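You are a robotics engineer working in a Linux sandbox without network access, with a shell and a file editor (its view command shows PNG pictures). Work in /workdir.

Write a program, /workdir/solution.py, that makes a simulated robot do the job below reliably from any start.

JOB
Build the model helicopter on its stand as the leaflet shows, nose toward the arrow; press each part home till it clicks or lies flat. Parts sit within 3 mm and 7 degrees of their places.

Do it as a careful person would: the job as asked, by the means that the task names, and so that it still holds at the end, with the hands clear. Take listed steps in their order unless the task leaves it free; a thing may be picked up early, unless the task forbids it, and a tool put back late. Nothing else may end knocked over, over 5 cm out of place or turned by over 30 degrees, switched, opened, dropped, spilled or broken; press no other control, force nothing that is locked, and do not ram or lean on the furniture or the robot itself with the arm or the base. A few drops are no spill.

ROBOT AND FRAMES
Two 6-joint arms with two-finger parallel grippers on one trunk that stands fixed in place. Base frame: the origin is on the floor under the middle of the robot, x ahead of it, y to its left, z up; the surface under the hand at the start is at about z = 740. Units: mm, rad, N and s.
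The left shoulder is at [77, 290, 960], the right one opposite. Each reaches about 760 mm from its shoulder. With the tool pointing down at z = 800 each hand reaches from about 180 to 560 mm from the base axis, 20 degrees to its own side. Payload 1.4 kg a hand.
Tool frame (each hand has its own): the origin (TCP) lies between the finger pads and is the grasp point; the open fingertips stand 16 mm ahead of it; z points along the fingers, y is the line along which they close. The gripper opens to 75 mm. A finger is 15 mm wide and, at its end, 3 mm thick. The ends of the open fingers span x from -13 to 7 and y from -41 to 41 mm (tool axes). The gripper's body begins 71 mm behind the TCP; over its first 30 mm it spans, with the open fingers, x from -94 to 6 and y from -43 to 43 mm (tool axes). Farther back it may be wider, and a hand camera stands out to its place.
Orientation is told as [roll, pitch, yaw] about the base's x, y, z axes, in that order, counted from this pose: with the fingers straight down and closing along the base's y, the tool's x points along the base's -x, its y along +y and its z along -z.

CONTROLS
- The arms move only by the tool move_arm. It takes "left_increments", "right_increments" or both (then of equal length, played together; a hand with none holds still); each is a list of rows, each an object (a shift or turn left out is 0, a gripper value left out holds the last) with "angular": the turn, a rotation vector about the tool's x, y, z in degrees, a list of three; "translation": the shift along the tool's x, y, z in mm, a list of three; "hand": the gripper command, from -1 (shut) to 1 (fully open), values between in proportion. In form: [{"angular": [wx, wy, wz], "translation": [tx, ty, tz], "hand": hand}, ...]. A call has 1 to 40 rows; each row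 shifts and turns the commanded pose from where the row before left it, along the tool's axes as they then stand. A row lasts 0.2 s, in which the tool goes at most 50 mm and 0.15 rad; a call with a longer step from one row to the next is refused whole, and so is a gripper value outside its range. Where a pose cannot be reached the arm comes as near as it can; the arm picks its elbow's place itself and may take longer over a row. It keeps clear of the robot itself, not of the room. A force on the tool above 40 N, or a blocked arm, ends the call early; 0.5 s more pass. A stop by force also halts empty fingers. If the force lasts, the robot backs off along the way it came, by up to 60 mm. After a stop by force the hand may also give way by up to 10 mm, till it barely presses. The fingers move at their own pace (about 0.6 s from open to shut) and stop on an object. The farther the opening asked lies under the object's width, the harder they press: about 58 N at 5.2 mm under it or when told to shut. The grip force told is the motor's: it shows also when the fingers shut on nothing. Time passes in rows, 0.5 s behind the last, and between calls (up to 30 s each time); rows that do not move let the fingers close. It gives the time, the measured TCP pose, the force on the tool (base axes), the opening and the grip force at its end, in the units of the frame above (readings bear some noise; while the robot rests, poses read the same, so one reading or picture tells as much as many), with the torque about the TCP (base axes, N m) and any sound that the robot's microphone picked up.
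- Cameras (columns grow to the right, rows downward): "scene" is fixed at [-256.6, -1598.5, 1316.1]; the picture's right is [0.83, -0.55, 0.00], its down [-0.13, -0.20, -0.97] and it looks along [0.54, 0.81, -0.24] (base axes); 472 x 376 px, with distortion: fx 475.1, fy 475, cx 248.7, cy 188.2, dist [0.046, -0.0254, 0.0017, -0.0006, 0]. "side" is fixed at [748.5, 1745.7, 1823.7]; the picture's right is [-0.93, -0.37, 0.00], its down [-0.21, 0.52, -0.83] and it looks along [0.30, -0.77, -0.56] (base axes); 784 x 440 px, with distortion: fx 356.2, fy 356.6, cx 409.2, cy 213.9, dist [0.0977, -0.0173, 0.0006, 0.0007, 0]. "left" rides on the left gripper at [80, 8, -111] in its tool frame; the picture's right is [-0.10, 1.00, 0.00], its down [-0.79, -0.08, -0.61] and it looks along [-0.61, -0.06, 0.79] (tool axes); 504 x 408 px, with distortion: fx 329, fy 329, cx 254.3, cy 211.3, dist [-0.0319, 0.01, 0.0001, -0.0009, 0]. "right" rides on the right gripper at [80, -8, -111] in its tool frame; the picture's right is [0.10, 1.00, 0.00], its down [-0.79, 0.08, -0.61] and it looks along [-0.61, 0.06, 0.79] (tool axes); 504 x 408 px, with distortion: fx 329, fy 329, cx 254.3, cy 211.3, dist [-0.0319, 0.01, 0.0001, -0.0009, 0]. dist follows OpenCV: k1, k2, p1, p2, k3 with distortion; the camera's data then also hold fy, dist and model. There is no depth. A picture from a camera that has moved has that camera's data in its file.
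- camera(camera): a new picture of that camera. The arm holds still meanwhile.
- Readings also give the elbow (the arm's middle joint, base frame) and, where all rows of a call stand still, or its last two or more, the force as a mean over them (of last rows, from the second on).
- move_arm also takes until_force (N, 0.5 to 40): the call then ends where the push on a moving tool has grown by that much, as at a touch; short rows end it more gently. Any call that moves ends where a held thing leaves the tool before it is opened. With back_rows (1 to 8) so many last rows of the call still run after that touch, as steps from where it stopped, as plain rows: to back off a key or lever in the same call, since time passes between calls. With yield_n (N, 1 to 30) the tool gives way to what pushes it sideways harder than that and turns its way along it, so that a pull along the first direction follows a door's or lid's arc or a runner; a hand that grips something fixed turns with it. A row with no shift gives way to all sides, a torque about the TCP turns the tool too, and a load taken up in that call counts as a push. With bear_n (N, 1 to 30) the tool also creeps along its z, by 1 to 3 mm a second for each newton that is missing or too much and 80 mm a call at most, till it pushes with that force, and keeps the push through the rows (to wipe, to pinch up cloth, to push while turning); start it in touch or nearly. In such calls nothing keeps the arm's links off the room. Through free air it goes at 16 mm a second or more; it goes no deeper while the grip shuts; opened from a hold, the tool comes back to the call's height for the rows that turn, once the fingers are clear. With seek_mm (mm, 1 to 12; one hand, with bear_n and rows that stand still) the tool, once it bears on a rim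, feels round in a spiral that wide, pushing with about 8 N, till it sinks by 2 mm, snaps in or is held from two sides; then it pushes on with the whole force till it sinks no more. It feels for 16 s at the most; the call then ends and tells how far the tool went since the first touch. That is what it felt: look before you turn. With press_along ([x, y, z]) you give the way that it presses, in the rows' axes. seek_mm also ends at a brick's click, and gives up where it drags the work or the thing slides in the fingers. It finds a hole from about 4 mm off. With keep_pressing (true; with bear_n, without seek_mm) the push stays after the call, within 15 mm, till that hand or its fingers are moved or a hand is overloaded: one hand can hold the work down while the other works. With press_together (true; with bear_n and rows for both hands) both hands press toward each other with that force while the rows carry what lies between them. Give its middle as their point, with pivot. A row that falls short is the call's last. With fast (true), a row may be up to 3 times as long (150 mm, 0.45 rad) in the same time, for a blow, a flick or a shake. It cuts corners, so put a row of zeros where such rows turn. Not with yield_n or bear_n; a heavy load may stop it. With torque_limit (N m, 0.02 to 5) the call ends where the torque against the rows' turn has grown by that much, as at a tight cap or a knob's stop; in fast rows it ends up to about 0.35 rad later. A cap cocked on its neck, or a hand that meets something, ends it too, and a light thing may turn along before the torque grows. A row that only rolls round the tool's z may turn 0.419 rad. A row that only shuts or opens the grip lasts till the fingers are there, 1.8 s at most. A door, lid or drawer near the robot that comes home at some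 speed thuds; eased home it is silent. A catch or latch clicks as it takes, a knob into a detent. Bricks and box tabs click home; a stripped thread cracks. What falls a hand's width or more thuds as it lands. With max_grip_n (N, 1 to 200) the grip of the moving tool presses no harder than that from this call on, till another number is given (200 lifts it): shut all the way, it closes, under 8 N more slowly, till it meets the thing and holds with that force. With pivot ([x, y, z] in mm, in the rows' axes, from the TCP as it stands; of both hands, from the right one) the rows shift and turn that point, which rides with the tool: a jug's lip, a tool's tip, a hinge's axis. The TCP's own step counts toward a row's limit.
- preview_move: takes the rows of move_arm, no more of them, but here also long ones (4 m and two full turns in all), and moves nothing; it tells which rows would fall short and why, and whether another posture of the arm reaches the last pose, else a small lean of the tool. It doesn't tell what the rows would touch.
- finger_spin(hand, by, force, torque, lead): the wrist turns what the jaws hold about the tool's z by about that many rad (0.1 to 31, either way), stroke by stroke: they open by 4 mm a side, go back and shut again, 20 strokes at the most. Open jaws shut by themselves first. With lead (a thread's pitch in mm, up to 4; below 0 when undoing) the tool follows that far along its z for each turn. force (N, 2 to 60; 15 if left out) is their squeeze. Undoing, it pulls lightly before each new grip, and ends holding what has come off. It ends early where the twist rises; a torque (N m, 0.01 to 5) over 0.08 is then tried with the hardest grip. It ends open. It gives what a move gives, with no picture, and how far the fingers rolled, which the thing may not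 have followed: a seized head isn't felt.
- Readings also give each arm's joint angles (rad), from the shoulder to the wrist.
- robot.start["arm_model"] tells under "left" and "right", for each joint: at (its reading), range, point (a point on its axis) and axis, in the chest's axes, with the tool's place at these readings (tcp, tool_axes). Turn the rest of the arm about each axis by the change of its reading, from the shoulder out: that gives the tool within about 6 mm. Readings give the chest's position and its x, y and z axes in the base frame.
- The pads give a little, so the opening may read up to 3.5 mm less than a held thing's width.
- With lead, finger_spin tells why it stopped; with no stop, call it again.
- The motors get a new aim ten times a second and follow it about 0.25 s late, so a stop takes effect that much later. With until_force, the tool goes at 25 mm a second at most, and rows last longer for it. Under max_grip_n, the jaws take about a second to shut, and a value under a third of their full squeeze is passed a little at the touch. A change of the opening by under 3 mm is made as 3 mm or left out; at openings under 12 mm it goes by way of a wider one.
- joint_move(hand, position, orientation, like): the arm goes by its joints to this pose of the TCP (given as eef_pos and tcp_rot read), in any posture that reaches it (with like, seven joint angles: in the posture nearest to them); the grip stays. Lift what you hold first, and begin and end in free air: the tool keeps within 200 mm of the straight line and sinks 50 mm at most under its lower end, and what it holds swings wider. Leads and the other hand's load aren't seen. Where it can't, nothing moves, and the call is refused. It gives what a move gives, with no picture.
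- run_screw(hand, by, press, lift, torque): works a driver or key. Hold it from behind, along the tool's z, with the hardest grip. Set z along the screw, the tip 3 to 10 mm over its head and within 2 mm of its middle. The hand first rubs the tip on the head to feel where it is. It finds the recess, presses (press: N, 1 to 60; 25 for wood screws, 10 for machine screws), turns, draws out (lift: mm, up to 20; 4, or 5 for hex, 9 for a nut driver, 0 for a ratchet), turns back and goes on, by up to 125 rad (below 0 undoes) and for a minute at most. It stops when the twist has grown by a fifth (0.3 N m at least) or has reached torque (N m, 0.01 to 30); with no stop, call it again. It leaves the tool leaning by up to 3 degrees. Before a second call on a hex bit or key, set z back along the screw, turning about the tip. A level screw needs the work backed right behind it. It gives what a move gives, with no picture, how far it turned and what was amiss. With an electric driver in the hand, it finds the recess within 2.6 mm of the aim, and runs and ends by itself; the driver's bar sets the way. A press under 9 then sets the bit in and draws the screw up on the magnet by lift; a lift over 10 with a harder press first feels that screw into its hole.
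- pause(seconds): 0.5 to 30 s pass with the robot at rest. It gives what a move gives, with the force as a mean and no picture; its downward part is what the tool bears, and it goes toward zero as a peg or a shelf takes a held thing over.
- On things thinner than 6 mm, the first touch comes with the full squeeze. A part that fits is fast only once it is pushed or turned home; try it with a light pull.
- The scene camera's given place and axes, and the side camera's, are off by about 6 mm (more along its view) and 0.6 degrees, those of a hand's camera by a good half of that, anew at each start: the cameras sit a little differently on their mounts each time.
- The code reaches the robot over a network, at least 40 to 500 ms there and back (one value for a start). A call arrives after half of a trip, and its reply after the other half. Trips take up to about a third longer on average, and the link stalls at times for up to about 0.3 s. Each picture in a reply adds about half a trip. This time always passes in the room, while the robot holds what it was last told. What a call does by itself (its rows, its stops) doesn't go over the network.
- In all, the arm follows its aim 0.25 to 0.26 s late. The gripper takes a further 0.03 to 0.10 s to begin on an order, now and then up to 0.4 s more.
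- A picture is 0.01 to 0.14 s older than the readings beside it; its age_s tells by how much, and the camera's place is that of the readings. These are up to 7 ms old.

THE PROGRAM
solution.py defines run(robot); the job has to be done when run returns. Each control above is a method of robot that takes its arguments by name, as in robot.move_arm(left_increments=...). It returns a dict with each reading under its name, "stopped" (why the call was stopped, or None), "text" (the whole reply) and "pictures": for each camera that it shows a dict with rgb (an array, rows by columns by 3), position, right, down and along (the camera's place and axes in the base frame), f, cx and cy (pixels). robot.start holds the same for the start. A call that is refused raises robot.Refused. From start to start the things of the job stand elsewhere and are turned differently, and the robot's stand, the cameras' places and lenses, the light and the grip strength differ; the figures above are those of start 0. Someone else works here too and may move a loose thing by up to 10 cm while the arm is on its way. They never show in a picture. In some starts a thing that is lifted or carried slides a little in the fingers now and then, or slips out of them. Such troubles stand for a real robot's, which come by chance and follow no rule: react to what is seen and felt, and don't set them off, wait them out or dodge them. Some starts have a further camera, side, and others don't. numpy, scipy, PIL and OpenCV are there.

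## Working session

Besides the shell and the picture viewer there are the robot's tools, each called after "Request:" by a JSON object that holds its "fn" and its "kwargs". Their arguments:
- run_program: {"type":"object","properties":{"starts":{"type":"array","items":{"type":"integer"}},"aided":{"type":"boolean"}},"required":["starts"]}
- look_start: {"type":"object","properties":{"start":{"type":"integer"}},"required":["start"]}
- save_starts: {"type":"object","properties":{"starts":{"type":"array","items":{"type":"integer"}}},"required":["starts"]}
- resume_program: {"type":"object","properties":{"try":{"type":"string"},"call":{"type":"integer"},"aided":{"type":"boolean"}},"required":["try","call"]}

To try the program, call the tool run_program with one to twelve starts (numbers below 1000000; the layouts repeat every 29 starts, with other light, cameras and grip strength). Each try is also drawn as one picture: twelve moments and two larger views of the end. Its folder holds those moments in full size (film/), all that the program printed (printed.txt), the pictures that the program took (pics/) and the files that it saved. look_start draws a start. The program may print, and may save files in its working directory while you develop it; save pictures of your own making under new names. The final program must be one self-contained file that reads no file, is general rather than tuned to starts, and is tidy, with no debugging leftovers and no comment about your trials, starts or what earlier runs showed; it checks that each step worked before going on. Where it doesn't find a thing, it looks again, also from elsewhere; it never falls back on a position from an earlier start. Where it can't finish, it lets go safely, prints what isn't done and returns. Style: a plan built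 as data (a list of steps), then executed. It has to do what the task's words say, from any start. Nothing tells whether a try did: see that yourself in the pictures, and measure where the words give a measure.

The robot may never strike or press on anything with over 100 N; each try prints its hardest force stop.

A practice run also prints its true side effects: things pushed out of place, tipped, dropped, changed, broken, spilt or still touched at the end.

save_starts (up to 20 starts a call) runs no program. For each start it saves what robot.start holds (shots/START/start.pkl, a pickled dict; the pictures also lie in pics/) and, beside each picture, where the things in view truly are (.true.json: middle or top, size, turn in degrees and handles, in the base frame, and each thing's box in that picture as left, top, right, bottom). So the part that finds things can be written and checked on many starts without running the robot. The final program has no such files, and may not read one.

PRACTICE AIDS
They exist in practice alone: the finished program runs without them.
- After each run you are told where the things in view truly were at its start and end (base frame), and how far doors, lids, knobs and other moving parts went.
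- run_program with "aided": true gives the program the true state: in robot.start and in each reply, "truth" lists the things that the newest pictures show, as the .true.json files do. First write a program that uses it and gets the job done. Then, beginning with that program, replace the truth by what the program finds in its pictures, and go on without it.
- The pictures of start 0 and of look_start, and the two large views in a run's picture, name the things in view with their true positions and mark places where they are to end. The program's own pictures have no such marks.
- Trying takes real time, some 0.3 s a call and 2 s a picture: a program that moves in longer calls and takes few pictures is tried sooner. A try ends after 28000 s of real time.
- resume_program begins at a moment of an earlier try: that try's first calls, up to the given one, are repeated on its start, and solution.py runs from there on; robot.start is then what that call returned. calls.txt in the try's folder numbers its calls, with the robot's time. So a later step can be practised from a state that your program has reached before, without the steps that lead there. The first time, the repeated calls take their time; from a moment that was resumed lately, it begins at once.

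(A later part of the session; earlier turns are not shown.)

```bash
cd /workdir; cat src/d_vision.py src/e_calibration.py src/f_world.py
```

```text
from c_parts import *
# ---------------------------------------------------------------- pictures

COLOURS = [None, "dark", "light", "slate", "red", "blue", "green", "gold", "brown"]


def sample(image, uv):
    uv = uv.astype(np.float32)
    return cv2.remap(image, uv[..., 0], uv[..., 1], cv2.INTER_LINEAR, borderMode=cv2.BORDER_REPLICATE)


def table_colour(images):
    """The commonest colour in the half of these pictures that the fingers leave free."""
    logs = np.log(np.vstack([image[:len(image) // 2:3, ::3].reshape(-1, 3) for image in images]) + 8.0)
    tint = logs - logs[:, 1:2]
    near = np.ones(len(logs), bool)
    for width in (0.25, 0.12, 0.06):
        near = norm(tint - np.median(tint[near], axis=0)) < width
    return np.median(tint[near], axis=0) + np.median(logs[near, 1])


class Picture:
    """A hand camera's picture, freed of distortion, with the joint angles at which it was taken."""

    def __init__(self, data, side, opening, table, held=None):
        K = np.array([[data["f"], 0, data["cx"]], [0, data.get("fy", data["f"]), data["cy"]], [0, 0, 1]])
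        self.f, self.c, self.size = np.diag(K)[:2], K[:2, 2], np.array(data["rgb"].shape[1::-1])
        maps = cv2.initUndistortRectifyMap(K, np.array(data.get("dist", [0] * 5), float), None, K,
                                           tuple(self.size), cv2.CV_32FC1)
        rgb = cv2.remap(data["rgb"].astype(np.float32), *maps, cv2.INTER_CUBIC, borderMode=cv2.BORDER_REPLICATE)
        self.rgb = cv2.GaussianBlur(np.clip(rgb, 0, 255), (0, 0), 0.6)
        axes = Rotation.from_matrix(np.array([data["right"], data["down"], data["along"]]).T).as_matrix()
        self.q = backward(side, pose(axes, data["position"]) @ inv(CAMERA_MOUNT[side]))[0]
        self.side, self.opening, self.table, self.held, self.maps = side, opening, table, held, None

    def project(self, points):
        return points[..., :2] / np.maximum(points[..., 2:], 1.0) * self.f + self.c

    def rays(self, uv):
        return np.c_[(np.asarray(uv, float) - self.c) / self.f, np.ones(len(uv))]

    def inside(self, uv, border=3):
        return ((uv > border) & (uv < self.size - 1 - border)).all(-1)

    def colour_maps(self):
        """For each of COLOURS, how well each pixel fits it; the first is the bare table."""
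        if self.maps is None:
            logs = np.log(self.rgb + 8) - self.table
            a, b, light = logs[..., 0] - logs[..., 1], logs[..., 2] - logs[..., 1], logs.mean(-1)
            cool, plain = 0.87 * b - 0.5 * a, ramp(np.abs(0.87 * a + 0.5 * b), 0.18, 0.1)
            self.maps = np.array([
                ramp(np.hypot(a, b / 1.4), 0.09, 0.045) * ramp(light, -0.95, -0.6),
                ramp(light, -0.4, -0.65) * plain * ramp(cool, 0.55, 0.42),
                ramp(light, -0.7, -0.35) * plain * ramp(cool, 0.04, 0.12) * ramp(cool, 0.42, 0.34),
                ramp(light, -1.0, -0.7) * plain * ramp(cool, 0.28, 0.35) * ramp(cool, 0.62, 0.52),
                ramp(a, 0.12, 0.3) * ramp(b, -0.15, -0.03),
                ramp(cool, 0.42, 0.55),
                ramp(a, -0.08, -0.2) * ramp(b, 0.1, 0.0),
                ramp(b, -0.1, -0.28) * ramp(a, -0.25, -0.15),
                ramp(a, 0.04, 0.09) * ramp(a, 0.33, 0.25) * ramp(b, 0.04, -0.02) * ramp(b, -0.4, -0.28)], np.float32)
        return self.maps

    def covered(self, shapes, margin):
        """The pixels behind these (shape, pose in the camera's frame) pairs."""
        mask = np.zeros(self.size[::-1], np.uint8)
        for shape, T in shapes:
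            for corners, _ in shape.pieces:
                points = move(T, corners)
                if points[:, 2].min() > 5:
                    cv2.fillConvexPoly(mask, cv2.convexHull(self.project(points).round().astype(np.int32)), 1)
        return cv2.dilate(mask, np.ones((2 * margin + 1,) * 2, np.uint8)) > 0


def visible_edges(picture, shape, T, others=(), outline_only=False):
    """The edge samples of a shape at pose T (camera frame) that the picture should show."""
    eye = inv(T)[:3, 3]
    back = eye - shape.point
    a, b = ((back * face).sum(1) > 0 for face in shape.faces)
    k = np.flatnonzero((a != b) | (shape.sharp & a & b & (not outline_only)))
    X = move(T, shape.point[k])
    keep = (X[:, 2] > 30) & picture.inside(picture.project(X))
    k, X = k[keep], X[keep]
    keep = shape.hit(eye, -back[k], -0.15)[0] > (99 if outline_only else 0.999)
    for other, place, grow in others:
        keep &= other.hit(inv(place)[:3, 3], X @ place[:3, :3], grow)[0] > 0.999
    return k[keep]


def edge_profiles(picture, shape, T, k, reach):
    """Contrast across each edge sample, how a twist of the shape moves the sample, and its weight."""
    X = move(T, shape.point[k])
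    uv = picture.project(X)
    along = picture.project(X + shape.tangent[k] @ T[:3, :3].T) - uv
    t = unit(along)
    n = t[:, ::-1] * [1, -1]
    steps = np.arange(-reach - 1, reach + 1.01, 0.5)
    places = uv[:, None] + steps[:, None] * n[:, None]
    shades = sum(sample(picture.rgb, places + a * t[:, None]) for a in (-1, 0, 1)) / 3
    slope = norm(shades[:, 2:] - shades[:, :-2])
    contrast = slope / ((shades[:, 2:] + shades[:, :-2]).mean(2) / 2 + 25)
    a = n * picture.f / X[:, 2:]
    g = np.c_[a, -(a * X[:, :2]).sum(1) / X[:, 2]] @ T[:3, :3]
    weight = np.minimum(norm(along) * shape.length[k] / 3, 1)
    return steps[1:-1], slope, contrast, np.c_[np.cross(shape.point[k], g), g], weight


def nearest_edges(steps, slope, contrast, reach):
    """Offset and strength of the likeliest edge in each profile."""
    peak = (slope[:, 1:-1] >= slope[:, 2:]) & (slope[:, 1:-1] > slope[:, :-2])
    strength = peak * contrast[:, 1:-1]
    j = (strength / (strength + 0.15) * np.exp(-(steps[1:-1] / reach) ** 2)).argmax(1)
    i = np.arange(len(j))
    a, b, c = slope[i, j], slope[i, j + 1], slope[i, j + 2]
    offset = steps[j + 1] + np.clip(0.25 * (a - c) / np.minimum(a - 2 * b + c, -1e-6), -0.5, 0.5)
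    return offset, strength[i, j] ** 2 / (strength[i, j] ** 2 + 0.08 ** 2)


def fuse(A, cov_a, B, cov_b):
    """The pose and covariance from two independent estimates."""
    gain = cov_a @ np.linalg.inv(cov_a + cov_b)
    return A @ twist(gain @ untwist(inv(A) @ B)), cov_a - gain @ cov_a


class Fit:
    """The pose (camera frame) at which a shape's edges lie best on a picture's, near a guess with a covariance."""

    def __init__(self, picture, shape, guess, cov, others=(), outline_only=False):
        self.T, self.cov, self.quality, self.seen = guess, cov, 0.0, 0.0
        self.guess = guess  # DEV
        prior = np.linalg.inv(cov)
        for reach in (None, 3.0, 2.0, 1.5, 1.5):
            if reach != 1.5:
                k = visible_edges(picture, shape, self.T, others, outline_only)
            if len(k) < 8:
                return
            if reach is None:
                self.T = guess @ twist(self.search(picture, shape, k[::1 + len(k) // 500], cov))
                continue
            steps, slope, contrast, J, weight = edge_profiles(picture, shape, self.T, k, reach)
            offset, strength = nearest_edges(steps, slope, contrast, reach)
            away, step = untwist(inv(guess) @ self.T), np.zeros(6)
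            for _ in range(3):
                w = weight * strength / (1 + ((offset - J @ step) / (0.35 * reach)) ** 2)
                info, pull = J.T @ (J * w[:, None]), J.T @ (w * offset)
                step = np.linalg.solve(info + prior, pull - prior @ away)
            self.T = self.T @ twist(step)
        self.seen = weight.sum()
        self.quality = (weight * strength * (np.abs(offset - J @ step) < 1)).sum() / self.seen
        self.settle(shape.point[k], info, pull - info @ step, guess)

    def settle(self, points, info, pull, guess):
        """Weighs the fit against the guess; an outline that is slightly too wide makes a thing seem nearer."""
        X, eye = move(self.T, points), inv(self.T)[:3, 3] - points.mean(0)
        size = norm(unit(X) - unit(X.mean(0))).mean() * norm(eye)
        depth = np.r_[0, 0, 0, eye] * (0.003 + 0.0005 * norm(eye) / size)
        self.own_cov = np.linalg.inv(info + np.linalg.inv(spread(20, 50)))
        self.own = self.T @ twist(self.own_cov @ pull)
        self.own_cov = self.own_cov + np.outer(depth, depth) + spread(6 / size, 0.08)
        self.T, self.cov = fuse(guess, self.cov, self.own, self.own_cov)

    def search(self, picture, shape, k, cov):
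        """Tries twists drawn from the covariance, ever closer round the best of them."""
        J = edge_profiles(picture, shape, self.T, k, 0)[3]
        reach = np.clip(np.ceil(3 * np.percentile(np.sqrt(((J @ cov) * J).sum(1)), 90)), 2, 40)
        steps, _, contrast, J, weight = edge_profiles(picture, shape, self.T, k, reach)
        strength = contrast / (contrast + 0.12)
        strength -= ndimage.uniform_filter1d(strength, 17, axis=1)
        root, dice, best = np.linalg.cholesky(cov), np.random.default_rng(0), np.zeros((1, 6))
        for width, keep in ((1.0, 24), (0.4, 12), (0.16, 6), (0.07, 1)):
            blurred = ndimage.gaussian_filter1d(strength, max(0.3 * width * reach, 0.5), axis=1)
            tries = np.vstack([best, np.repeat(best, 900 // len(best), 0) + width * dice.normal(size=(900 // len(best) * len(best), 6))])
            index = np.clip(np.round(2 * (tries @ root.T @ J.T - steps[0])), 0, len(steps) - 1).astype(int)
            score = blurred[np.arange(len(k)), index] @ weight
            best = tries[np.argsort(0.004 * abs(score.max()) * (tries ** 2).sum(1) - score)[:keep]]
        return root @ best[0]


class Finder:
    """Finds things that lie on the table in one picture, by their colours."""

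    def __init__(self, picture, camera, hidden):
        self.picture, self.camera, self.view = picture, camera, inv(camera)
        self.scale = picture.f[0] / (1.15 * (camera[2, 3] - TABLE))
        self.maps = picture.colour_maps() * ~hidden
        self.known = np.pad(~hidden[2:-2, 2:-2], 2)
        wide = np.ones((2 * int(round(2.5 * self.scale)) + 1,) * 2, np.uint8)
        self.rough = np.array([self.maps[0]] + [cv2.dilate(m, wide) for m in self.maps[1:]])

    def scores(self, shape, rest, turn, spots, maps):
        """How well the shape, resting so and turned so, fits the picture at each of these spots."""
        T = placed(*spots.mean(0), turn, rest)
        points, colours = shape.looks(move(inv(T), self.camera[:3, 3]) - shape.middle)
        X = move(self.view @ placed(0, 0, turn, rest), points) + (spots @ self.view[:3, :2].T)[:, None]
        u, v = np.moveaxis(np.clip(self.picture.project(X) + 0.5, 0, self.picture.size - 1).astype(int), -1, 0)
        layer = np.array([COLOURS.index(c) for c in colours])
        match, known, own = maps[layer, v, u], self.known[v, u], layer > 0
        inner, outer = ((match * known)[:, k].sum(1) / (known[:, k].sum(1) + 1e-6) for k in (own, ~own))
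        return inner * np.sqrt(outer) * ramp(known.mean(1), 0.3, 0.75) * (0.8 + 0.2 * known.mean(1))

    def shown(self, shape, T):
        """The share of a shape at pose T that the picture shows."""
        X = move(self.view @ T, shape.probes)
        u, v = np.clip(self.picture.project(X) + 0.5, 0, self.picture.size - 1).astype(int).T
        share = (self.known[v, u] & (X[:, 2] > 30)).mean()
        return share * ramp(share, 0.3, 0.8)

    def agreement(self, shape, T):
        around = np.array(list(product((0, -1.5, 1.5), repeat=2)))
        return self.scores(shape, shift(-T[0, 3], -T[1, 3], 0) @ T, 0, T[:2, 3] + around, self.maps).max()

    def polish(self, shape, rest, x, y, turn):
        around = np.array([[i, j] for i in (0, -1, 1) for j in (0, -1, 1)])
        for step in (3.0, 2.0, 2.0, 1.0, 1.0):
            turns = turn + np.array([0, -1, 1]) * min(1.5 * step / shape.radius, 0.2)
            centre = np.array([x, y]) + move(placed(0, 0, turn, rest), shape.middle)[:2]
            spots = [centre - move(placed(0, 0, t, rest), shape.middle)[:2] + step * around for t in turns]
            scores = np.array([self.scores(shape, rest, t, s, self.maps) for t, s in zip(turns, spots)])
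            i, j = np.unravel_index(scores.argmax(), scores.shape)
            (x, y), turn = spots[i][j], turns[i]
        return scores.max(), placed(x, y, turn, rest)

    def find(self, shape, rests, near=None, within=np.inf):
        """The likeliest (score, pose) pairs; the search starts from the colour of the shape's first solid."""
        key = self.maps[COLOURS.index(shape.pieces[0][1])] > 0.4
        size = int(self.scale * (60 + shape.radius))
        key &= cv2.blur(self.maps[0], (size, size)) > 0.12 * cv2.blur(self.known.astype(np.float32), (size, size))
        v, u = np.nonzero(key)
        cell = max(2, int(4 * self.scale))
        first = np.unique(v // cell * 1000 + u // cell, return_index=True)[1]
        rays = self.picture.rays(np.c_[u[first], v[first]]) @ self.camera[:3, :3].T
        rays, found = rays[rays[:, 2] < -0.3], []
        for rest, period in rests:
            anchor = move(rest, shape.solids[0][1])
            seeds = self.camera[:2, 3] + rays[:, :2] * (anchor[2] - self.camera[2, 3]) / rays[:, 2:]
            seeds = seeds[(seeds[:, 0] > 120) & (seeds[:, 0] < 850)]
            if near is not None:
                seeds = seeds[norm(seeds - near[:2]) < within + shape.radius]
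            patch = np.unique(np.round(seeds / 150), axis=0, return_inverse=True)[1].ravel()
            for group in (seeds[patch == i] for i in range(patch.max(initial=-1) + 1)):
                turns = np.arange(0, max(period, 0.01), min(7 / shape.radius, 0.4))
                spots = [group - (rz(t) @ anchor)[:2] for t in turns]
                scores = np.array([self.scores(shape, rest, t, s, self.rough) for t, s in zip(turns, spots)])
                for _ in range(3):
                    i, j = np.unravel_index(scores.argmax(), scores.shape)
                    if scores[i, j] > 0.4:
                        found.append((scores[i, j], rest, *spots[i][j], turns[i]))
                    scores[np.ix_(np.cos(turns - turns[i]) > 0.5, norm(group - group[j]) < 15)] = 0
        found.sort(key=lambda f: -f[0])
        return sorted((self.polish(shape, *f[1:]) for f in found[:10]), key=lambda f: -f[0])
from d_vision import *
# ---------------------------------------------------------------- where the hands truly are

# The errors of an arm: six joint offsets, six sags under its weight, twists of its foot and of its camera.
USUAL_ERRORS = np.r_[np.zeros(6), 0, 0.5, 0.3, 0.85, -0.55, np.zeros(13)] * DEG
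ERROR_DOUBT = np.r_[np.full(6, 1.8 * DEG), np.full(6, 0.25 * DEG), np.full(3, 0.5 * DEG), 1.5, 1.5, 3,
                    np.full(3, 0.35 * DEG), 2.5, 2.5, 4.5]
PICTURE_DOUBT = spread(0.12, 0.45)


class Landmark:
    """A thing at rest on the table, for as long as it stays where it is."""

    def __init__(self, T):
        self.T, self.column = T, None

    def freedom(self):
        """Its own twists for a turn about the vertical and for shifts along x and y."""
        R = self.T[:3, :3]
        return np.array([np.r_[R[2], 0, 0, 0], np.r_[0, 0, 0, R[0]], np.r_[0, 0, 0, R[1]]]).T


class Calibration:
    """The errors of both arms and their cameras, solved together with the landmarks' places."""

    def __init__(self):
        self.errors = dict.fromkeys(SIDE, USUAL_ERRORS)
        self.columns = {side: 24 * i + np.arange(24) for i, side in enumerate(SIDE)}
        self.cov, self.landmarks, self.sightings = np.diag(np.tile(ERROR_DOUBT, 2) ** 2), [], []

    def mount(self, side):
        return CAMERA_MOUNT[side] @ twist(self.errors[side][18:])

    def foot(self, side):
        return shift(*shoulder(side)) @ twist(self.errors[side][12:18]) @ shift(*-shoulder(side))

    def slack(self, side, q):
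        return self.errors[side][:6] + self.errors[side][6:12] * weight_on_joints(q)

    def tool(self, side, q):
        return self.foot(side) @ forward(side, q + self.slack(side, q))

    def camera(self, picture):
        return self.tool(picture.side, picture.q) @ self.mount(picture.side)

    def reading(self, side, T):
        """The joint readings at which the tool truly has the pose T, and how far they are inside the limits."""
        q, room = backward(side, inv(self.foot(side)) @ T)
        q = q - self.slack(side, q - self.slack(side, q))
        return q, np.minimum(room, np.minimum(q - JOINT_LOW, JOINT_HIGH - q).min(-1))

    def predict(self, side, q, landmark):
        """The pose in the camera's frame of a landmark (None: the fingers), and its derivatives."""
        J, k = np.zeros((6, len(self.cov))), self.columns[side]
        seen = inv(self.mount(side))
        if landmark:
            T, points, axes = chain(side, q + self.slack(side, q))
            local = inv(self.foot(side)) @ landmark.T
            seen, back = seen @ inv(T) @ local, -adjoint(inv(local))
            joints = back @ np.c_[axes, np.cross(points, axes)].T
            J[:, k[:18]] = np.c_[joints, joints * weight_on_joints(q), back @ adjoint(shift(*shoulder(side)))]
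            if landmark.column:
                J[:, landmark.column:landmark.column + 3] = landmark.freedom()
        J[:, k[18:]] = -adjoint(inv(seen))
        return seen, J

    def expect(self, picture, landmark):
        """The pose that this picture should show, with its covariance."""
        seen, J = self.predict(picture.side, picture.q, landmark)
        return seen, J @ self.cov @ J.T + carry(inv(seen), PICTURE_DOUBT) * (1 if landmark else 0.1)

    def add(self, picture, landmark, fit):
        if landmark and not landmark.column:
            landmark.column = len(self.cov)
            self.landmarks.append(landmark)
            self.cov = np.pad(self.cov, (0, 3))
            self.cov[-3:, -3:] = np.diag([0.1, 5, 5]) ** 2
        cov = fit.own_cov + carry(inv(fit.own), PICTURE_DOUBT) * bool(landmark)
        self.sightings.append((picture.side, picture.q, landmark, inv(fit.own), cov))

    def solve(self, rounds=2):
        """Gauss-Newton steps in which sightings that disagree count less."""
        prior = np.r_[np.tile(ERROR_DOUBT, 2) ** -2, np.tile([1, 1e-4, 1e-4], len(self.landmarks))]
        for _ in range(rounds):
            H, g = np.diag(prior), np.zeros(len(prior))
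            g[:48] = prior[:48] * np.concatenate([self.errors[side] - USUAL_ERRORS for side in SIDE])
            for side, q, landmark, back, cov in self.sightings:
                seen, J = self.predict(side, q, landmark)
                miss = untwist(back @ seen)
                discord = miss @ np.linalg.solve(cov + J @ self.cov @ J.T, miss)
                trust = np.linalg.solve(cov, J).T * (discord < 300) / (1 + discord / 15)
                H += trust @ J
                g += trust @ miss
            self.cov = np.linalg.inv(H)
            step = -self.cov @ g
            self.errors = {side: self.errors[side] + step[k] for side, k in self.columns.items()}
            for mark in self.landmarks:
                mark.T = mark.T @ twist(mark.freedom() @ step[mark.column:mark.column + 3])
from e_calibration import *
# ---------------------------------------------------------------- what is on the table

CELL = 5.0
GRID = np.stack(np.meshgrid(np.arange(100, 950, CELL), np.arange(-800, 800, CELL), indexing="ij"), -1)


def on_grid(field, points):
    cells = np.clip(np.round((points[..., :2] - GRID[0, 0]) / CELL).astype(int), 0, np.array(field.shape) - 1)
    return field[cells[..., 0], cells[..., 1]]


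class Thing(Landmark):
    """A thing on the table; later: what it will cost to fetch it when its turn comes, once that is worked out."""

    def __init__(self, kind, T):
        super().__init__(T)
        self.kind, self.later = kind, None


class Fitted:
    """A part of the model, which goes where the stand goes."""

    def __init__(self, step, stand):
        self.kind, self.place, self.stand = step.kind, place_on_stand(step), stand

    @property
    def T(self):
        return self.stand.T @ self.place


class World:
    """The things in view, the model as far as it is built, and the ground that other things take up."""

    def __init__(self):
        self.cal, self.things, self.stand, self.fitted = Calibration(), [], None, []
        self.room, self.safe_height = np.full(GRID.shape[:2], 100.0), TABLE + 140
        self.mishaps = []

    def model(self):
        return [self.stand] + self.fitted

    def set_stand(self, stand):
        self.things = [stand] + self.fitted + [thing for thing in self.things if thing not in self.model() + [stand]]
        self.stand, stand.kind = stand, STAND
        for part in self.fitted:
            part.stand = stand

    def seat(self, step):
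        return self.stand.T @ place_on_stand(step)

    def loose(self, kind):
        return [thing for thing in self.things if thing.kind is kind and thing not in self.fitted]

    def steps_before(self, step):
        return PLAN[len(self.fitted):PLAN.index(step)]

    def build(self, step):
        self.fitted.append(Fitted(step, self.stand))
        self.things.append(self.fitted[-1])

    def after(self, steps, spare=None, keep=False):
        """The world as it will be after these steps, or (keep) with their parts also where they lie now."""
        later = copy(self)
        later.things, later.fitted = list(self.things), list(self.fitted)
        for step in steps:
            for used in [thing for thing in later.loose(step.kind) if thing is not spare and not keep][:1]:
                later.things.remove(used)
            later.build(step)
        return later

    def gap(self, shape, T, limit, ignore=None):
        """The gap between a shape at pose T and the things, up to a limit."""
        for thing in self.things:
            if thing is not ignore and limit > 0:
                limit = thing.kind.shape.gap(shape, inv(thing.T) @ T, limit)
        return limit

    def crowding(self, points):
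        """The cost of sets of points for being near the robot's own body, or over ground that is not bare table."""
        inside = np.maximum(0, 12 - on_grid(self.room, points).min(-1))
        body = np.maximum(0, np.minimum(150 - points[..., 0], 1010 - points[..., 2]).max(-1))
        return (inside / 22) ** 2 + (body / 12) ** 2

    def strain(self, side, *tools):
        """The cost of tool poses for being near the arm's limits, the worst of the sets given."""
        room = self.cal.reading(side, np.array(tools))[1].min(0)
        return np.where(room > 0.02, 2 * ramp(room, 0.3, 0) ** 2, np.inf)

    def free_rests(self, kind, lies, ignore):
        """Poses at which a part could be put down with room round it: some for each rest and turn."""
        taken = self.room <= 0
        for thing in self.things:
            if thing is not ignore:
                cells = np.round((move(thing.T, thing.kind.shape.probes)[:, :2] - GRID[0, 0]) / CELL).astype(np.int32)
                taken |= cv2.fillConvexPoly(np.zeros(taken.shape, np.uint8), cv2.convexHull(cells[:, ::-1].copy()), 1) > 0
        free = ndimage.distance_transform_edt(~taken & (GRID[..., 0] > 200)) * CELL
        spots, rests = GRID[30:85:4, 70:251:4].reshape(-1, 2), []
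        for rest, period in lies:
            for turn in np.arange(0, max(period, 0.01), 30 * DEG):
                outline = move(placed(0, 0, turn, rest), kind.shape.probes[::7])[:, :2]
                around = on_grid(free, spots[:, None] + outline).min(1)
                for y in (-260, 0, 260):
                    score = np.minimum(around, 60) - norm((spots - (380, y)) * (1, 1.5)) / 7 - 1000 * (around < 18)
                    if score.max() > -100:
                        rests.append(placed(*spots[score.argmax()], turn, rest))
        return rests
```

```bash
cd /workdir; cat src/g_planner.py src/h_sight.py
```

```text
from f_world import *
# ---------------------------------------------------------------- planning

MOVE_COST = 4.0
TAKE_MARGIN, LEAVE_MARGIN = 11, 7
HOVER = 30.0
HULL = np.vstack([corners for corners, _ in both_fingers(FINGER + [FINGER_BASE], 0.01)] + HOUSING)
HULL_SLIDE = np.sign(HULL[:, 1]) * (HULL[:, 2] > -73) * (np.abs(HULL[:, 1]) < 40) / 2
HULL_ROOM = 1.5 + 5 * ramp(HULL[:, 2], 0, -60)


def hull_points(tools, openings):
    """The gripper's corners in the base frame, for any number of poses and openings."""
    points = HULL + np.multiply.outer(np.multiply.outer(openings, HULL_SLIDE), (0, 1, 0))
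    return points @ np.swapaxes(tools[..., :3, :3], -1, -2) + tools[..., None, :3, 3]


def tightness(gap):
    return 0.25 * (5 - gap) ** 2 if gap > 1.2 else np.inf


class Station:
    """A pose at which a part is taken or left, with what each hand, grip and turn of the part costs there."""

    def __init__(self, planner, world, T, rise=HOVER, seat=False, skews=(0,)):
        self.planner, self.world, self.T, self.rise, self.seat, self.checked = planner, world, T, rise, seat, set()
        grips, parts = planner.grips, T @ planner.kind.turns
        down, tilt = (np.einsum("sj,gj->gs", parts[:, 2, :3], grips[:, :3, axis]) for axis in (2, 1))
        g, turn = np.nonzero((down < -0.15) & (np.abs(tilt) * planner.widths[:, None] < 8) & (planner.fits | (not seat))[:, None])
        g, turn, skew = np.tile(g, len(skews)), np.tile(turn, len(skews)), np.repeat(skews, len(g))
        tools = parts[turn] @ grips[g]
        middles = tools[:, :3, 3] + 8 * tools[:, :3, 2]
        tools[:, :3, :3] = Rotation.from_rotvec(np.outer(skew, UP)).as_matrix() @ tools[:, :3, :3]
        tools[:, :3, 3] = middles - 8 * tools[:, :3, 2]
        openings = (planner.widths[g] + 16 * np.abs(np.sin(skew))) / np.cos(skew) + (LEAVE_MARGIN if seat else TAKE_MARGIN)
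        points = hull_points(tools, openings)
        low = (points[..., 2] - TABLE - HULL_ROOM).min(1)
        keep = np.flatnonzero(low > 0)
        self.grip, self.turn, self.skew, self.tools, self.openings = (a[keep] for a in (g, turn, skew, tools, openings.clip(0, 75)))
        lean, tilt = np.arccos(-self.tools[:, 2, 2].clip(-1, 1)), np.arcsin(self.tools[:, 2, 1])
        cost = (lean / (0.65 if seat else 1.0)) ** 2 + (tilt * planner.widths[self.grip] / 5) ** 2
        cost += (self.skew / 0.3) ** 2 + 1.5 * (self.skew != 0) + 0.5 * ramp(low[keep], 2, 0) + world.crowding(points[keep])
        self.cost = np.array([cost + world.strain(side, self.tools, lifted(self.tools, rise), backed(self.tools, rise)) for side in SIDE])
        self.gather()

    def gather(self):
        self.best = np.full((len(SIDE), len(self.planner.grips)), np.inf)
        for best, cost in zip(self.best, self.cost):
            np.minimum.at(best, self.grip, cost)

    def confirm(self, k):
        """Adds the cost of near misses to a choice; tells whether that had been done before."""
        if k in self.checked:
            return True
        planner, tool, g = self.planner, self.tools[k], self.grip[k]
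        shape = gripper(round(self.openings[k]))
        if planner.grip_is_free(g):
            gap = planner.kind.shape.gap(shape, inv(self.T @ planner.kind.turns[self.turn[k]]) @ tool, 3.5) + 1.5
            for height in np.arange(0, self.rise + 1, 10):
                gap = self.world.gap(shape, backed(tool, height), gap, planner.part)
            self.cost[:, k] += tightness(gap)
        else:
            self.cost[:, self.grip == g] = np.inf
        self.checked.add(k)
        self.gather()
        return False


class Pick:
    """One hand's cheapest use of a grip at a station."""

    def __init__(self, station, hand, grip):
        planner, k = station.planner, np.where(station.grip == grip, station.cost[hand], np.inf).argmin()
        self.station, self.index, self.side = station, k, list(SIDE)[hand]
        self.tool, self.opening, self.skew = station.tools[k], station.openings[k], station.skew[k]
        self.part = station.T @ planner.kind.turns[station.turn[k]]
        self.grip, self.width, self.fits = planner.grips[grip], planner.widths[grip], planner.fits[grip]


class Swing:
    """A pull with shut fingers on the blade of a rotor that lies too far off, which turns it toward the robot."""

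    def __init__(self, world, part, end, angle):
        hub, along = part.T[:3, 3] * (1, 1, 0), end * part.T[:3, 0]
        behind = np.cross(UP, along)
        behind *= np.sign(behind[0])
        turn = -angle * np.sign(np.cross(along, behind)[2])
        self.after = shift(*hub) @ pose(rz(turn)) @ shift(*-hub) @ part.T
        facing = np.arctan2(behind[1], behind[0])
        tools, pulls = [], []
        for radius, aside, lean, roll in product((75, 100, 120), (-25, 0, 25), range(15, 46, 5), (-105, -80, -40, 0, 40, 80, 105)):
            R = rz(facing + aside * DEG) @ ry(-lean * DEG) @ rz(roll * DEG) @ FINGERS_DOWN
            tip = hub + radius * along + (17 + lean / 5) * behind
            tools.append(pose(R, tip - 16 * R[:, 2] + UP * (TABLE + 3 + 5.6 * abs(R[2, 0]) + 2.8 * abs(R[2, 1]))))
            pulls.append(hub + rz(turn) @ (radius * along + 12 * behind) - tip)
        tools = np.array(tools)
        ends = tools + np.pad(np.array(pulls)[..., None], ((0, 0), (0, 1), (3, 0)))
        points = hull_points(tools, 0.0)
        base = MOVE_COST + np.arccos(-tools[:, 2, 2]) ** 2 * 3 + world.crowding(points)
        base += np.where((points[..., 2] - TABLE > HULL_ROOM).all(1), 0, np.inf)
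        base += 3 * sum(world.gap(part.kind.shape, shift(*hub) @ pose(rz(a)) @ shift(*-hub) @ part.T, 2, part) < 2
                        for a in np.linspace(0, turn, 9)[1:])
        costs = np.array([base + world.strain(side, tools, lifted(tools, HOVER), ends) for side in SIDE])
        self.cost = np.inf
        for hand, k in zip(*np.unravel_index(costs.argsort(axis=None), costs.shape)):
            if costs[hand, k] >= self.cost:
                break
            gap = part.kind.shape.gap(gripper(0), inv(part.T) @ tools[k], 5)
            for share in np.linspace(0, 1, 10):
                gap = world.gap(gripper(0), tools[k] + share * (ends[k] - tools[k]), gap, part)
            if costs[hand, k] + tightness(gap) < self.cost:
                self.cost, self.side, self.tool, self.end = costs[hand, k] + tightness(gap), list(SIDE)[hand], tools[k], ends[k]


class Planner:
    """Finds the cheapest way of a part to its seat: straight there, or by way of one or two rests on the table.

    If other steps come first, the part has to be put down where it can be taken again after them.
    """

    def __init__(self, world, step, part=None, held=None):
        self.world, self.kind, self.part, self.held = world, step.kind, part, held
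        self.first, self.free = world.steps_before(step), {}
        grips = self.kind.grips + ([(held.grip, held.width, 0, held.fits)] if held else [])
        self.grips, self.widths, self.costs, self.fits = (np.array(column) for column in zip(*grips))
        for kind, grip in world.mishaps:
            if kind is self.kind:
                unlike = norm((self.grips - grip)[:, :3, :3].reshape(-1, 9)) + norm((self.grips - grip)[:, :3, 3]) / 20
                self.costs += 1.5 * ramp(unlike, 0.6, 0.1)
        later = world.after(self.first, part)
        self.goal = Station(self, later, later.seat(step), step.entry + 10, seat=True)
        self.rests, self.lies = [], 0

    def grip_is_free(self, g):
        if g not in self.free:
            shut = gripper(round(self.widths[g]) + 2)
            self.free[g] = g == len(self.kind.grips) or self.kind.shape.gap(shut, self.grips[g], 1) > 0
        return self.free[g]

    def cheapest(self, start):
        """The cost and the picks, taking and leaving in turn, that are cheapest by what is known so far."""
        first = start.best if start else np.full_like(self.goal.best, np.inf)
        if self.held:
            first[list(SIDE).index(self.held.side), -1] = 0
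        onward, layers = [self.goal.best + self.costs + MOVE_COST], []
        table = np.array([station.best for station in self.rests])
        for _ in range(2 if self.rests else 0):
            layers.append(table + (table + onward[-1]).min((1, 2), keepdims=True))
            onward.append(layers[-1].min(0) + self.costs + MOVE_COST)
        totals = first + np.array(onward)
        totals[0] += np.inf if self.first else 0
        level, hand, grip = np.unravel_index(totals.argmin(), totals.shape)
        if np.isinf(totals.min()):
            return np.inf, []
        picks = [Pick(start, hand, grip)] if start else []
        for i in reversed(range(level)):
            station = self.rests[layers[i][:, hand, grip].argmin()]
            picks.append(Pick(station, hand, grip))
            hand, grip = np.unravel_index((station.best + onward[i]).argmin(), station.best.shape)
            picks.append(Pick(station, hand, grip))
        return totals.min(), picks + [Pick(self.goal, hand, grip)]

    def search(self, T=None):
        start = None
        if self.part:
            squares_up = self.kind.shape.radius < 69 and (self.kind.folds < ROUND or T[2, 2] < 0.9)
            start = Station(self, self.world, T, skews=np.array([0, -18, 18, -33, 33] if squares_up else [0]) * DEG)
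            if np.isinf(start.best.min()):
                return np.inf, []
        while True:
            cost, picks = self.cheapest(start)
            if all([pick.station.confirm(pick.index) for pick in picks]):
                lies = self.kind.any_rests if np.isinf(cost) and self.lies else self.kind.rests
                if cost < 2 * MOVE_COST + 1 or len(lies) <= self.lies:
                    return cost, picks
                crowded = self.world.after(self.first, self.part, keep=True)
                self.rests += [Station(self, crowded, rest) for rest in crowded.free_rests(self.kind, lies[self.lies:], self.part)]
                self.lies = len(lies)

    def solve(self):
        """The least cost and its moves: picks, after a swing if that helps."""
        cost, moves = self.search(self.part and self.part.T)
        if self.part and self.kind.shape.radius > 70 and self.kind.folds == 2 and cost > 3.5 * MOVE_COST:
            for end, angle in product((-1, 1), (45 * DEG, 65 * DEG, 85 * DEG)):
                swing = Swing(self.world, self.part, end, angle)
                if swing.cost + MOVE_COST < cost:
                    onward, picks = self.search(swing.after)
                    if swing.cost + onward < cost:
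                        cost, moves = swing.cost + onward, [swing] + picks
        return cost, moves
from g_planner import *
# ---------------------------------------------------------------- seeing the things

GOOD_FIT = 0.4


@cache
def hand_outline(opening):
    housing = box(-100, 8, -48 - opening / 2, 48 + opening / 2, -80, -44)
    return Shape(both_fingers(FINGER, opening) + [(housing, "dark")], 99)


def on_table(thing, turn, travel):
    """Covariance for a thing that may have turned and slid on the table."""
    return thing.freedom() @ np.diag([turn * DEG, travel, travel]) ** 2 @ thing.freedom().T


class Held:
    """A step's part in a hand; grip is the tool's pose in the part's frame, doubt the covariance of the part's pose."""

    def __init__(self, step, pick, grip, doubt, width):
        self.step, self.kind, self.side, self.fits = step, step.kind, pick.side, pick.fits
        self.grip, self.taken, self.planned, self.doubt, self.width = grip, grip, pick.grip, doubt, width


class Sight:
    """Finds and measures the world's things in pictures."""

    def __init__(self, world):
        self.world, self.cal = world, world.cal

    def hand(self, picture):
        return hand_outline(round(picture.opening)), inv(self.cal.mount(picture.side))

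    def screens(self, picture, shape, T, ignore):
        """What may stand between the camera and a shape at pose T: the hand, its load and other things."""
        view, middle = inv(self.cal.camera(picture)), move(T, shape.middle)
        found = [(*self.hand(picture), 0.7)]
        others = [(thing.kind.shape, view @ thing.T) for thing in self.world.things if thing not in ignore]
        if picture.held and picture.held not in ignore:
            others.append((picture.held.kind.shape, found[0][1] @ inv(picture.held.grip)))
        for other, place in others:
            there = move(place, other.middle)
            if norm(unit(there) - unit(middle)) < other.radius / norm(there) + shape.radius / norm(middle) + 0.05:
                found.append((other, place, 0.0))
        return found

    def hidden(self, picture):
        """The pixels that the hand and the known things take up."""
        T, view = inv(self.cal.mount(picture.side)), inv(self.cal.camera(picture))
        load = [(picture.held.kind.shape, T @ inv(picture.held.grip))] if picture.held else []
        mask = picture.covered([(fingers(round(picture.opening)), T)] + load, 3)
        mask |= picture.covered([(thing.kind.shape, view @ thing.T) for thing in self.world.things], 3)
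        mask[int(picture.project(move(T, [5, 0, -46]))[1]):] = True
        return mask

    def learn_mount(self, picture):
        """Places the camera on its hand by the outline of the empty fingers."""
        T, cov = self.cal.expect(picture, None)
        housing = Shape(hand_outline(round(picture.opening)).pieces[-1:], 99)
        fit = Fit(picture, fingers(round(picture.opening, 1)), T, cov, [(housing, T, 0)], outline_only=True)
        if fit.quality > 0.5:
            self.cal.add(picture, None, fit)
            self.cal.solve()

    def fit(self, picture, thing, doubt):
        T, cov = self.cal.expect(picture, thing)
        return Fit(picture, thing.kind.shape, T, cov + doubt, self.screens(picture, thing.kind.shape, T, [thing]))

    def measure(self, picture, thing, doubt=0):
        """Refines a resting thing's place and the calibration; tells whether the thing is where it was thought."""
        fit = self.fit(picture, thing, doubt + (0 if thing.column else on_table(thing, 3, 2)))
        record("measure", picture, thing.kind, fit)  # DEV
        if fit.quality < GOOD_FIT or fit.seen < 12:
            return False
        self.cal.add(picture, thing, fit)
        self.cal.solve()
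        return True

    def measure_grip(self, picture, step, part, pick):
        """How a part that still rests on the table sits between the shut fingers, or None if it does not."""
        if abs(picture.opening - pick.width + 1) > 3.5 + 25 * abs(pick.skew):
            return None
        mount, resting = self.cal.mount(pick.side), Landmark(part.kind.nearest(part.T, pick.part))
        T, cov = self.cal.expect(picture, resting)
        in_jaws = carry(pick.grip, spread([1.5, 4, 1.5], [2.5, 0.4, 2.5])) + on_table(resting, 20 * abs(pick.skew), 0)
        cov += on_table(resting, 1.5 + 200 * abs(pick.skew), 1.5) + spread(40 * abs(pick.tool[2, 1]) / pick.width, 0.3)
        T, cov = fuse(inv(pick.grip @ mount), in_jaws, T, cov)
        fit = Fit(picture, part.kind.shape, T, cov, self.screens(picture, part.kind.shape, T, [part]))
        record("grip", picture, part.kind, fit)  # DEV
        log("grip", untwist(inv(pick.grip) @ inv(mount @ fit.T)) / ([DEG] * 3 + [1] * 3), "q", fit.quality, int(fit.seen))  # DEV
        return Held(step, pick, inv(mount @ fit.T), fit.cov, picture.opening)

    def follow_grip(self, picture, held):
        """Brings a held part's place in the hand up to date; the turn of a small one can hardly be seen."""
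        shape, mount = held.kind.shape, self.cal.mount(held.side)
        T = inv(held.taken @ mount)
        screens = self.screens(picture, shape, T, [held])
        plays = spread([0.3, 0.7, 0.3], [0.3, 0.1, 0.3]), spread([1.5, 8, 3] if shape.radius > 25 else 0.7, [3, 0.3, 3])
        fit, slid = (Fit(picture, shape, T, held.doubt + carry(held.grip, play), screens) for play in plays)
        log("   held q", fit.quality, slid.quality, int(fit.seen), untwist(inv(held.taken) @ inv(mount @ slid.T)) / ([DEG] * 3 + [1] * 3))  # DEV
        if slid.quality > fit.quality + 0.08:
            fit, held.taken, held.doubt = slid, inv(mount @ slid.T), slid.cov
            log("slid")  # DEV
        record("held", picture, held.kind, fit)  # DEV
        held.grip = inv(mount @ fit.T)

    def fit_model(self, picture):
        """The fit of the stand with all that is on it, or None if it is not near its place; follows it if it has slid."""
        stand, shape = self.world.stand, model_after(len(self.world.fitted)).shape
        T, cov = self.cal.expect(picture, stand)
        fit = Fit(picture, shape, T, cov + on_table(stand, 1.5, 2.5), self.screens(picture, shape, T, self.world.model()))
        record("model", picture, model_after(len(self.world.fitted)), fit)  # DEV
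        log("   model", untwist(inv(T) @ fit.T) / ([DEG] * 3 + [1] * 3), "q", fit.quality, int(fit.seen))  # DEV
        if fit.quality < GOOD_FIT:
            return None
        slide = stand.freedom().T @ untwist(inv(T) @ fit.T)
        if abs(slide[0]) > 1.5 * DEG or norm(slide[1:]) > 3:
            log("stand moved")  # DEV
            self.world.set_stand(Thing(STAND, stand.T @ twist(stand.freedom() @ slide)))
            self.cal.add(picture, self.world.stand, fit)
            self.cal.solve()
        return fit

    def fit_part(self, picture, model, part, play=1.0):
        """Where this picture shows a part of the model, for the hand that took it."""
        place = inv(self.world.stand.T) @ part.T
        T, cov = model.T @ place, carry(inv(place), model.cov) + spread(play * np.array([0.4, 0.4, 1]), play * np.array([0.7, 0.7, 0.5]))
        fit = Fit(picture, part.kind.shape, T, cov, self.screens(picture, part.kind.shape, T, [part]))
        record("locate", picture, part.kind, fit)  # DEV
        log("   locate", part.kind.name, untwist(inv(T) @ fit.T) / ([DEG] * 3 + [1] * 3), "q", fit.quality, int(fit.seen))  # DEV
        return self.cal.camera(picture) @ fit.T

    def seat(self, picture, model, step):
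        """Where this picture shows a step's seat."""
        return self.fit_part(picture, model, next(part for part in self.world.model() if part.kind is step.host)) @ step.seat

    def judge(self, kind, T, finders):
        """A guess refined in the pictures that show it best, and how well all pictures bear it out."""
        thing, qualities = Thing(kind, T), []
        views = sorted(((finder.shown(kind.shape, T) / norm(finder.camera[:3, 3] - T[:3, 3]), i)
                        for i, finder in enumerate(finders)), reverse=True)
        finders = [finders[i] for share, i in views if share > 0.55 * views[0][0]]
        for finder, doubt in zip(finders, (on_table(thing, 400 / kind.shape.radius, 3), on_table(thing, 2, 1))):
            fit = self.fit(finder.picture, thing, doubt)
            seen = untwist(inv(thing.T) @ finder.camera @ fit.T)
            thing.T = thing.T @ twist(thing.freedom() @ thing.freedom().T @ seen)
            qualities.append(fit.quality)
        if not finders:
            return 0.0, thing, []
        colour = np.mean([finder.agreement(kind.shape, thing.T) for finder in finders])
        record("judge", finders[0].picture, kind, thing.T[:3, 3], colour, qualities)  # DEV
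        return colour * np.mean(qualities) * (1 - 0.1 / len(finders)), thing, [finder.picture for finder in finders]

    def find(self, kinds, pictures, near=None, within=np.inf, tumbled=False):
        """Looks for one more thing of one of these kinds, and adds it to the world if it is there."""
        finders = [Finder(picture, self.cal.camera(picture), self.hidden(picture)) for picture in pictures]
        searches = [(kind, kind.rests, 1.0) for kind in kinds]
        searches += [(kind, kind.any_rests[len(kind.rests):], 0.85) for kind in kinds if tumbled]
        judged = []
        for kind, rests, odds in searches:
            guesses = [guess for finder in finders for guess in finder.find(kind.shape, rests, near, within)]
            guesses.sort(key=lambda guess: -guess[0])
            distinct = []
            for score, T in guesses:
                if score > max(0.3, guesses[0][0] - 0.3) and not any(kind.alike(T, other) for other in distinct):
                    distinct.append(T)
            judged += [(odds * score, *rest) for score, *rest in (self.judge(kind, T, finders) for T in distinct[:7])]
        score, thing, views = max(judged, key=lambda j: j[0], default=(0, None, None))
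        log("find", thing and thing.kind.name, " ".join("%.2f" % j[0] for j in judged), thing and thing.T[:3, 3])  # DEV
        if score < 0.25:
            return None
        for picture in views[:2]:
            self.measure(picture, thing)
        if thing.kind is BLOCK_WITH_SHAFT:
            self.world.things.append(Thing(BLOCK, thing.T))
            thing = Thing(SHAFT, thing.T @ IN_BLOCK)
        self.world.things.append(thing)
        return thing

    def find_model(self, pictures):
        """Looks for the stand with all that is on it; tells whether it is there."""
        world, things = self.world, self.world.things
        world.things = [thing for thing in things if thing not in world.model()]
        found = self.find([model_after(len(world.fitted))], pictures)
        world.things = things
        if found:
            world.set_stand(found)
        return bool(found)

    def map_ground(self, pictures):
        """Marks the ground that no picture shows as bare table or as one of the known things."""
        bare = GRID[..., 0] < 230
        cells = np.dstack([GRID, np.full(GRID.shape[:2], TABLE)])
        for picture in pictures:
            view = inv(self.cal.camera(picture))
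            known = picture.covered([(thing.kind.shape, view @ thing.T) for thing in self.world.things], 4)
            free = np.maximum(picture.colour_maps()[0], known) * (known | ~self.hidden(picture))
            seen = move(view, cells)
            uv = picture.project(seen)
            bare |= (sample(cv2.medianBlur(free.astype(np.float32), 5), uv) > 0.4) & picture.inside(uv) & (seen[..., 2] > 0)
        for size, operation in ((5, cv2.MORPH_OPEN), (7, cv2.MORPH_CLOSE)):
            bare = cv2.morphologyEx(bare.astype(np.uint8), operation, np.ones((size, size), np.uint8)) > 0
        self.world.room = CELL * (ndimage.distance_transform_edt(bare) - ndimage.distance_transform_edt(~bare))
```

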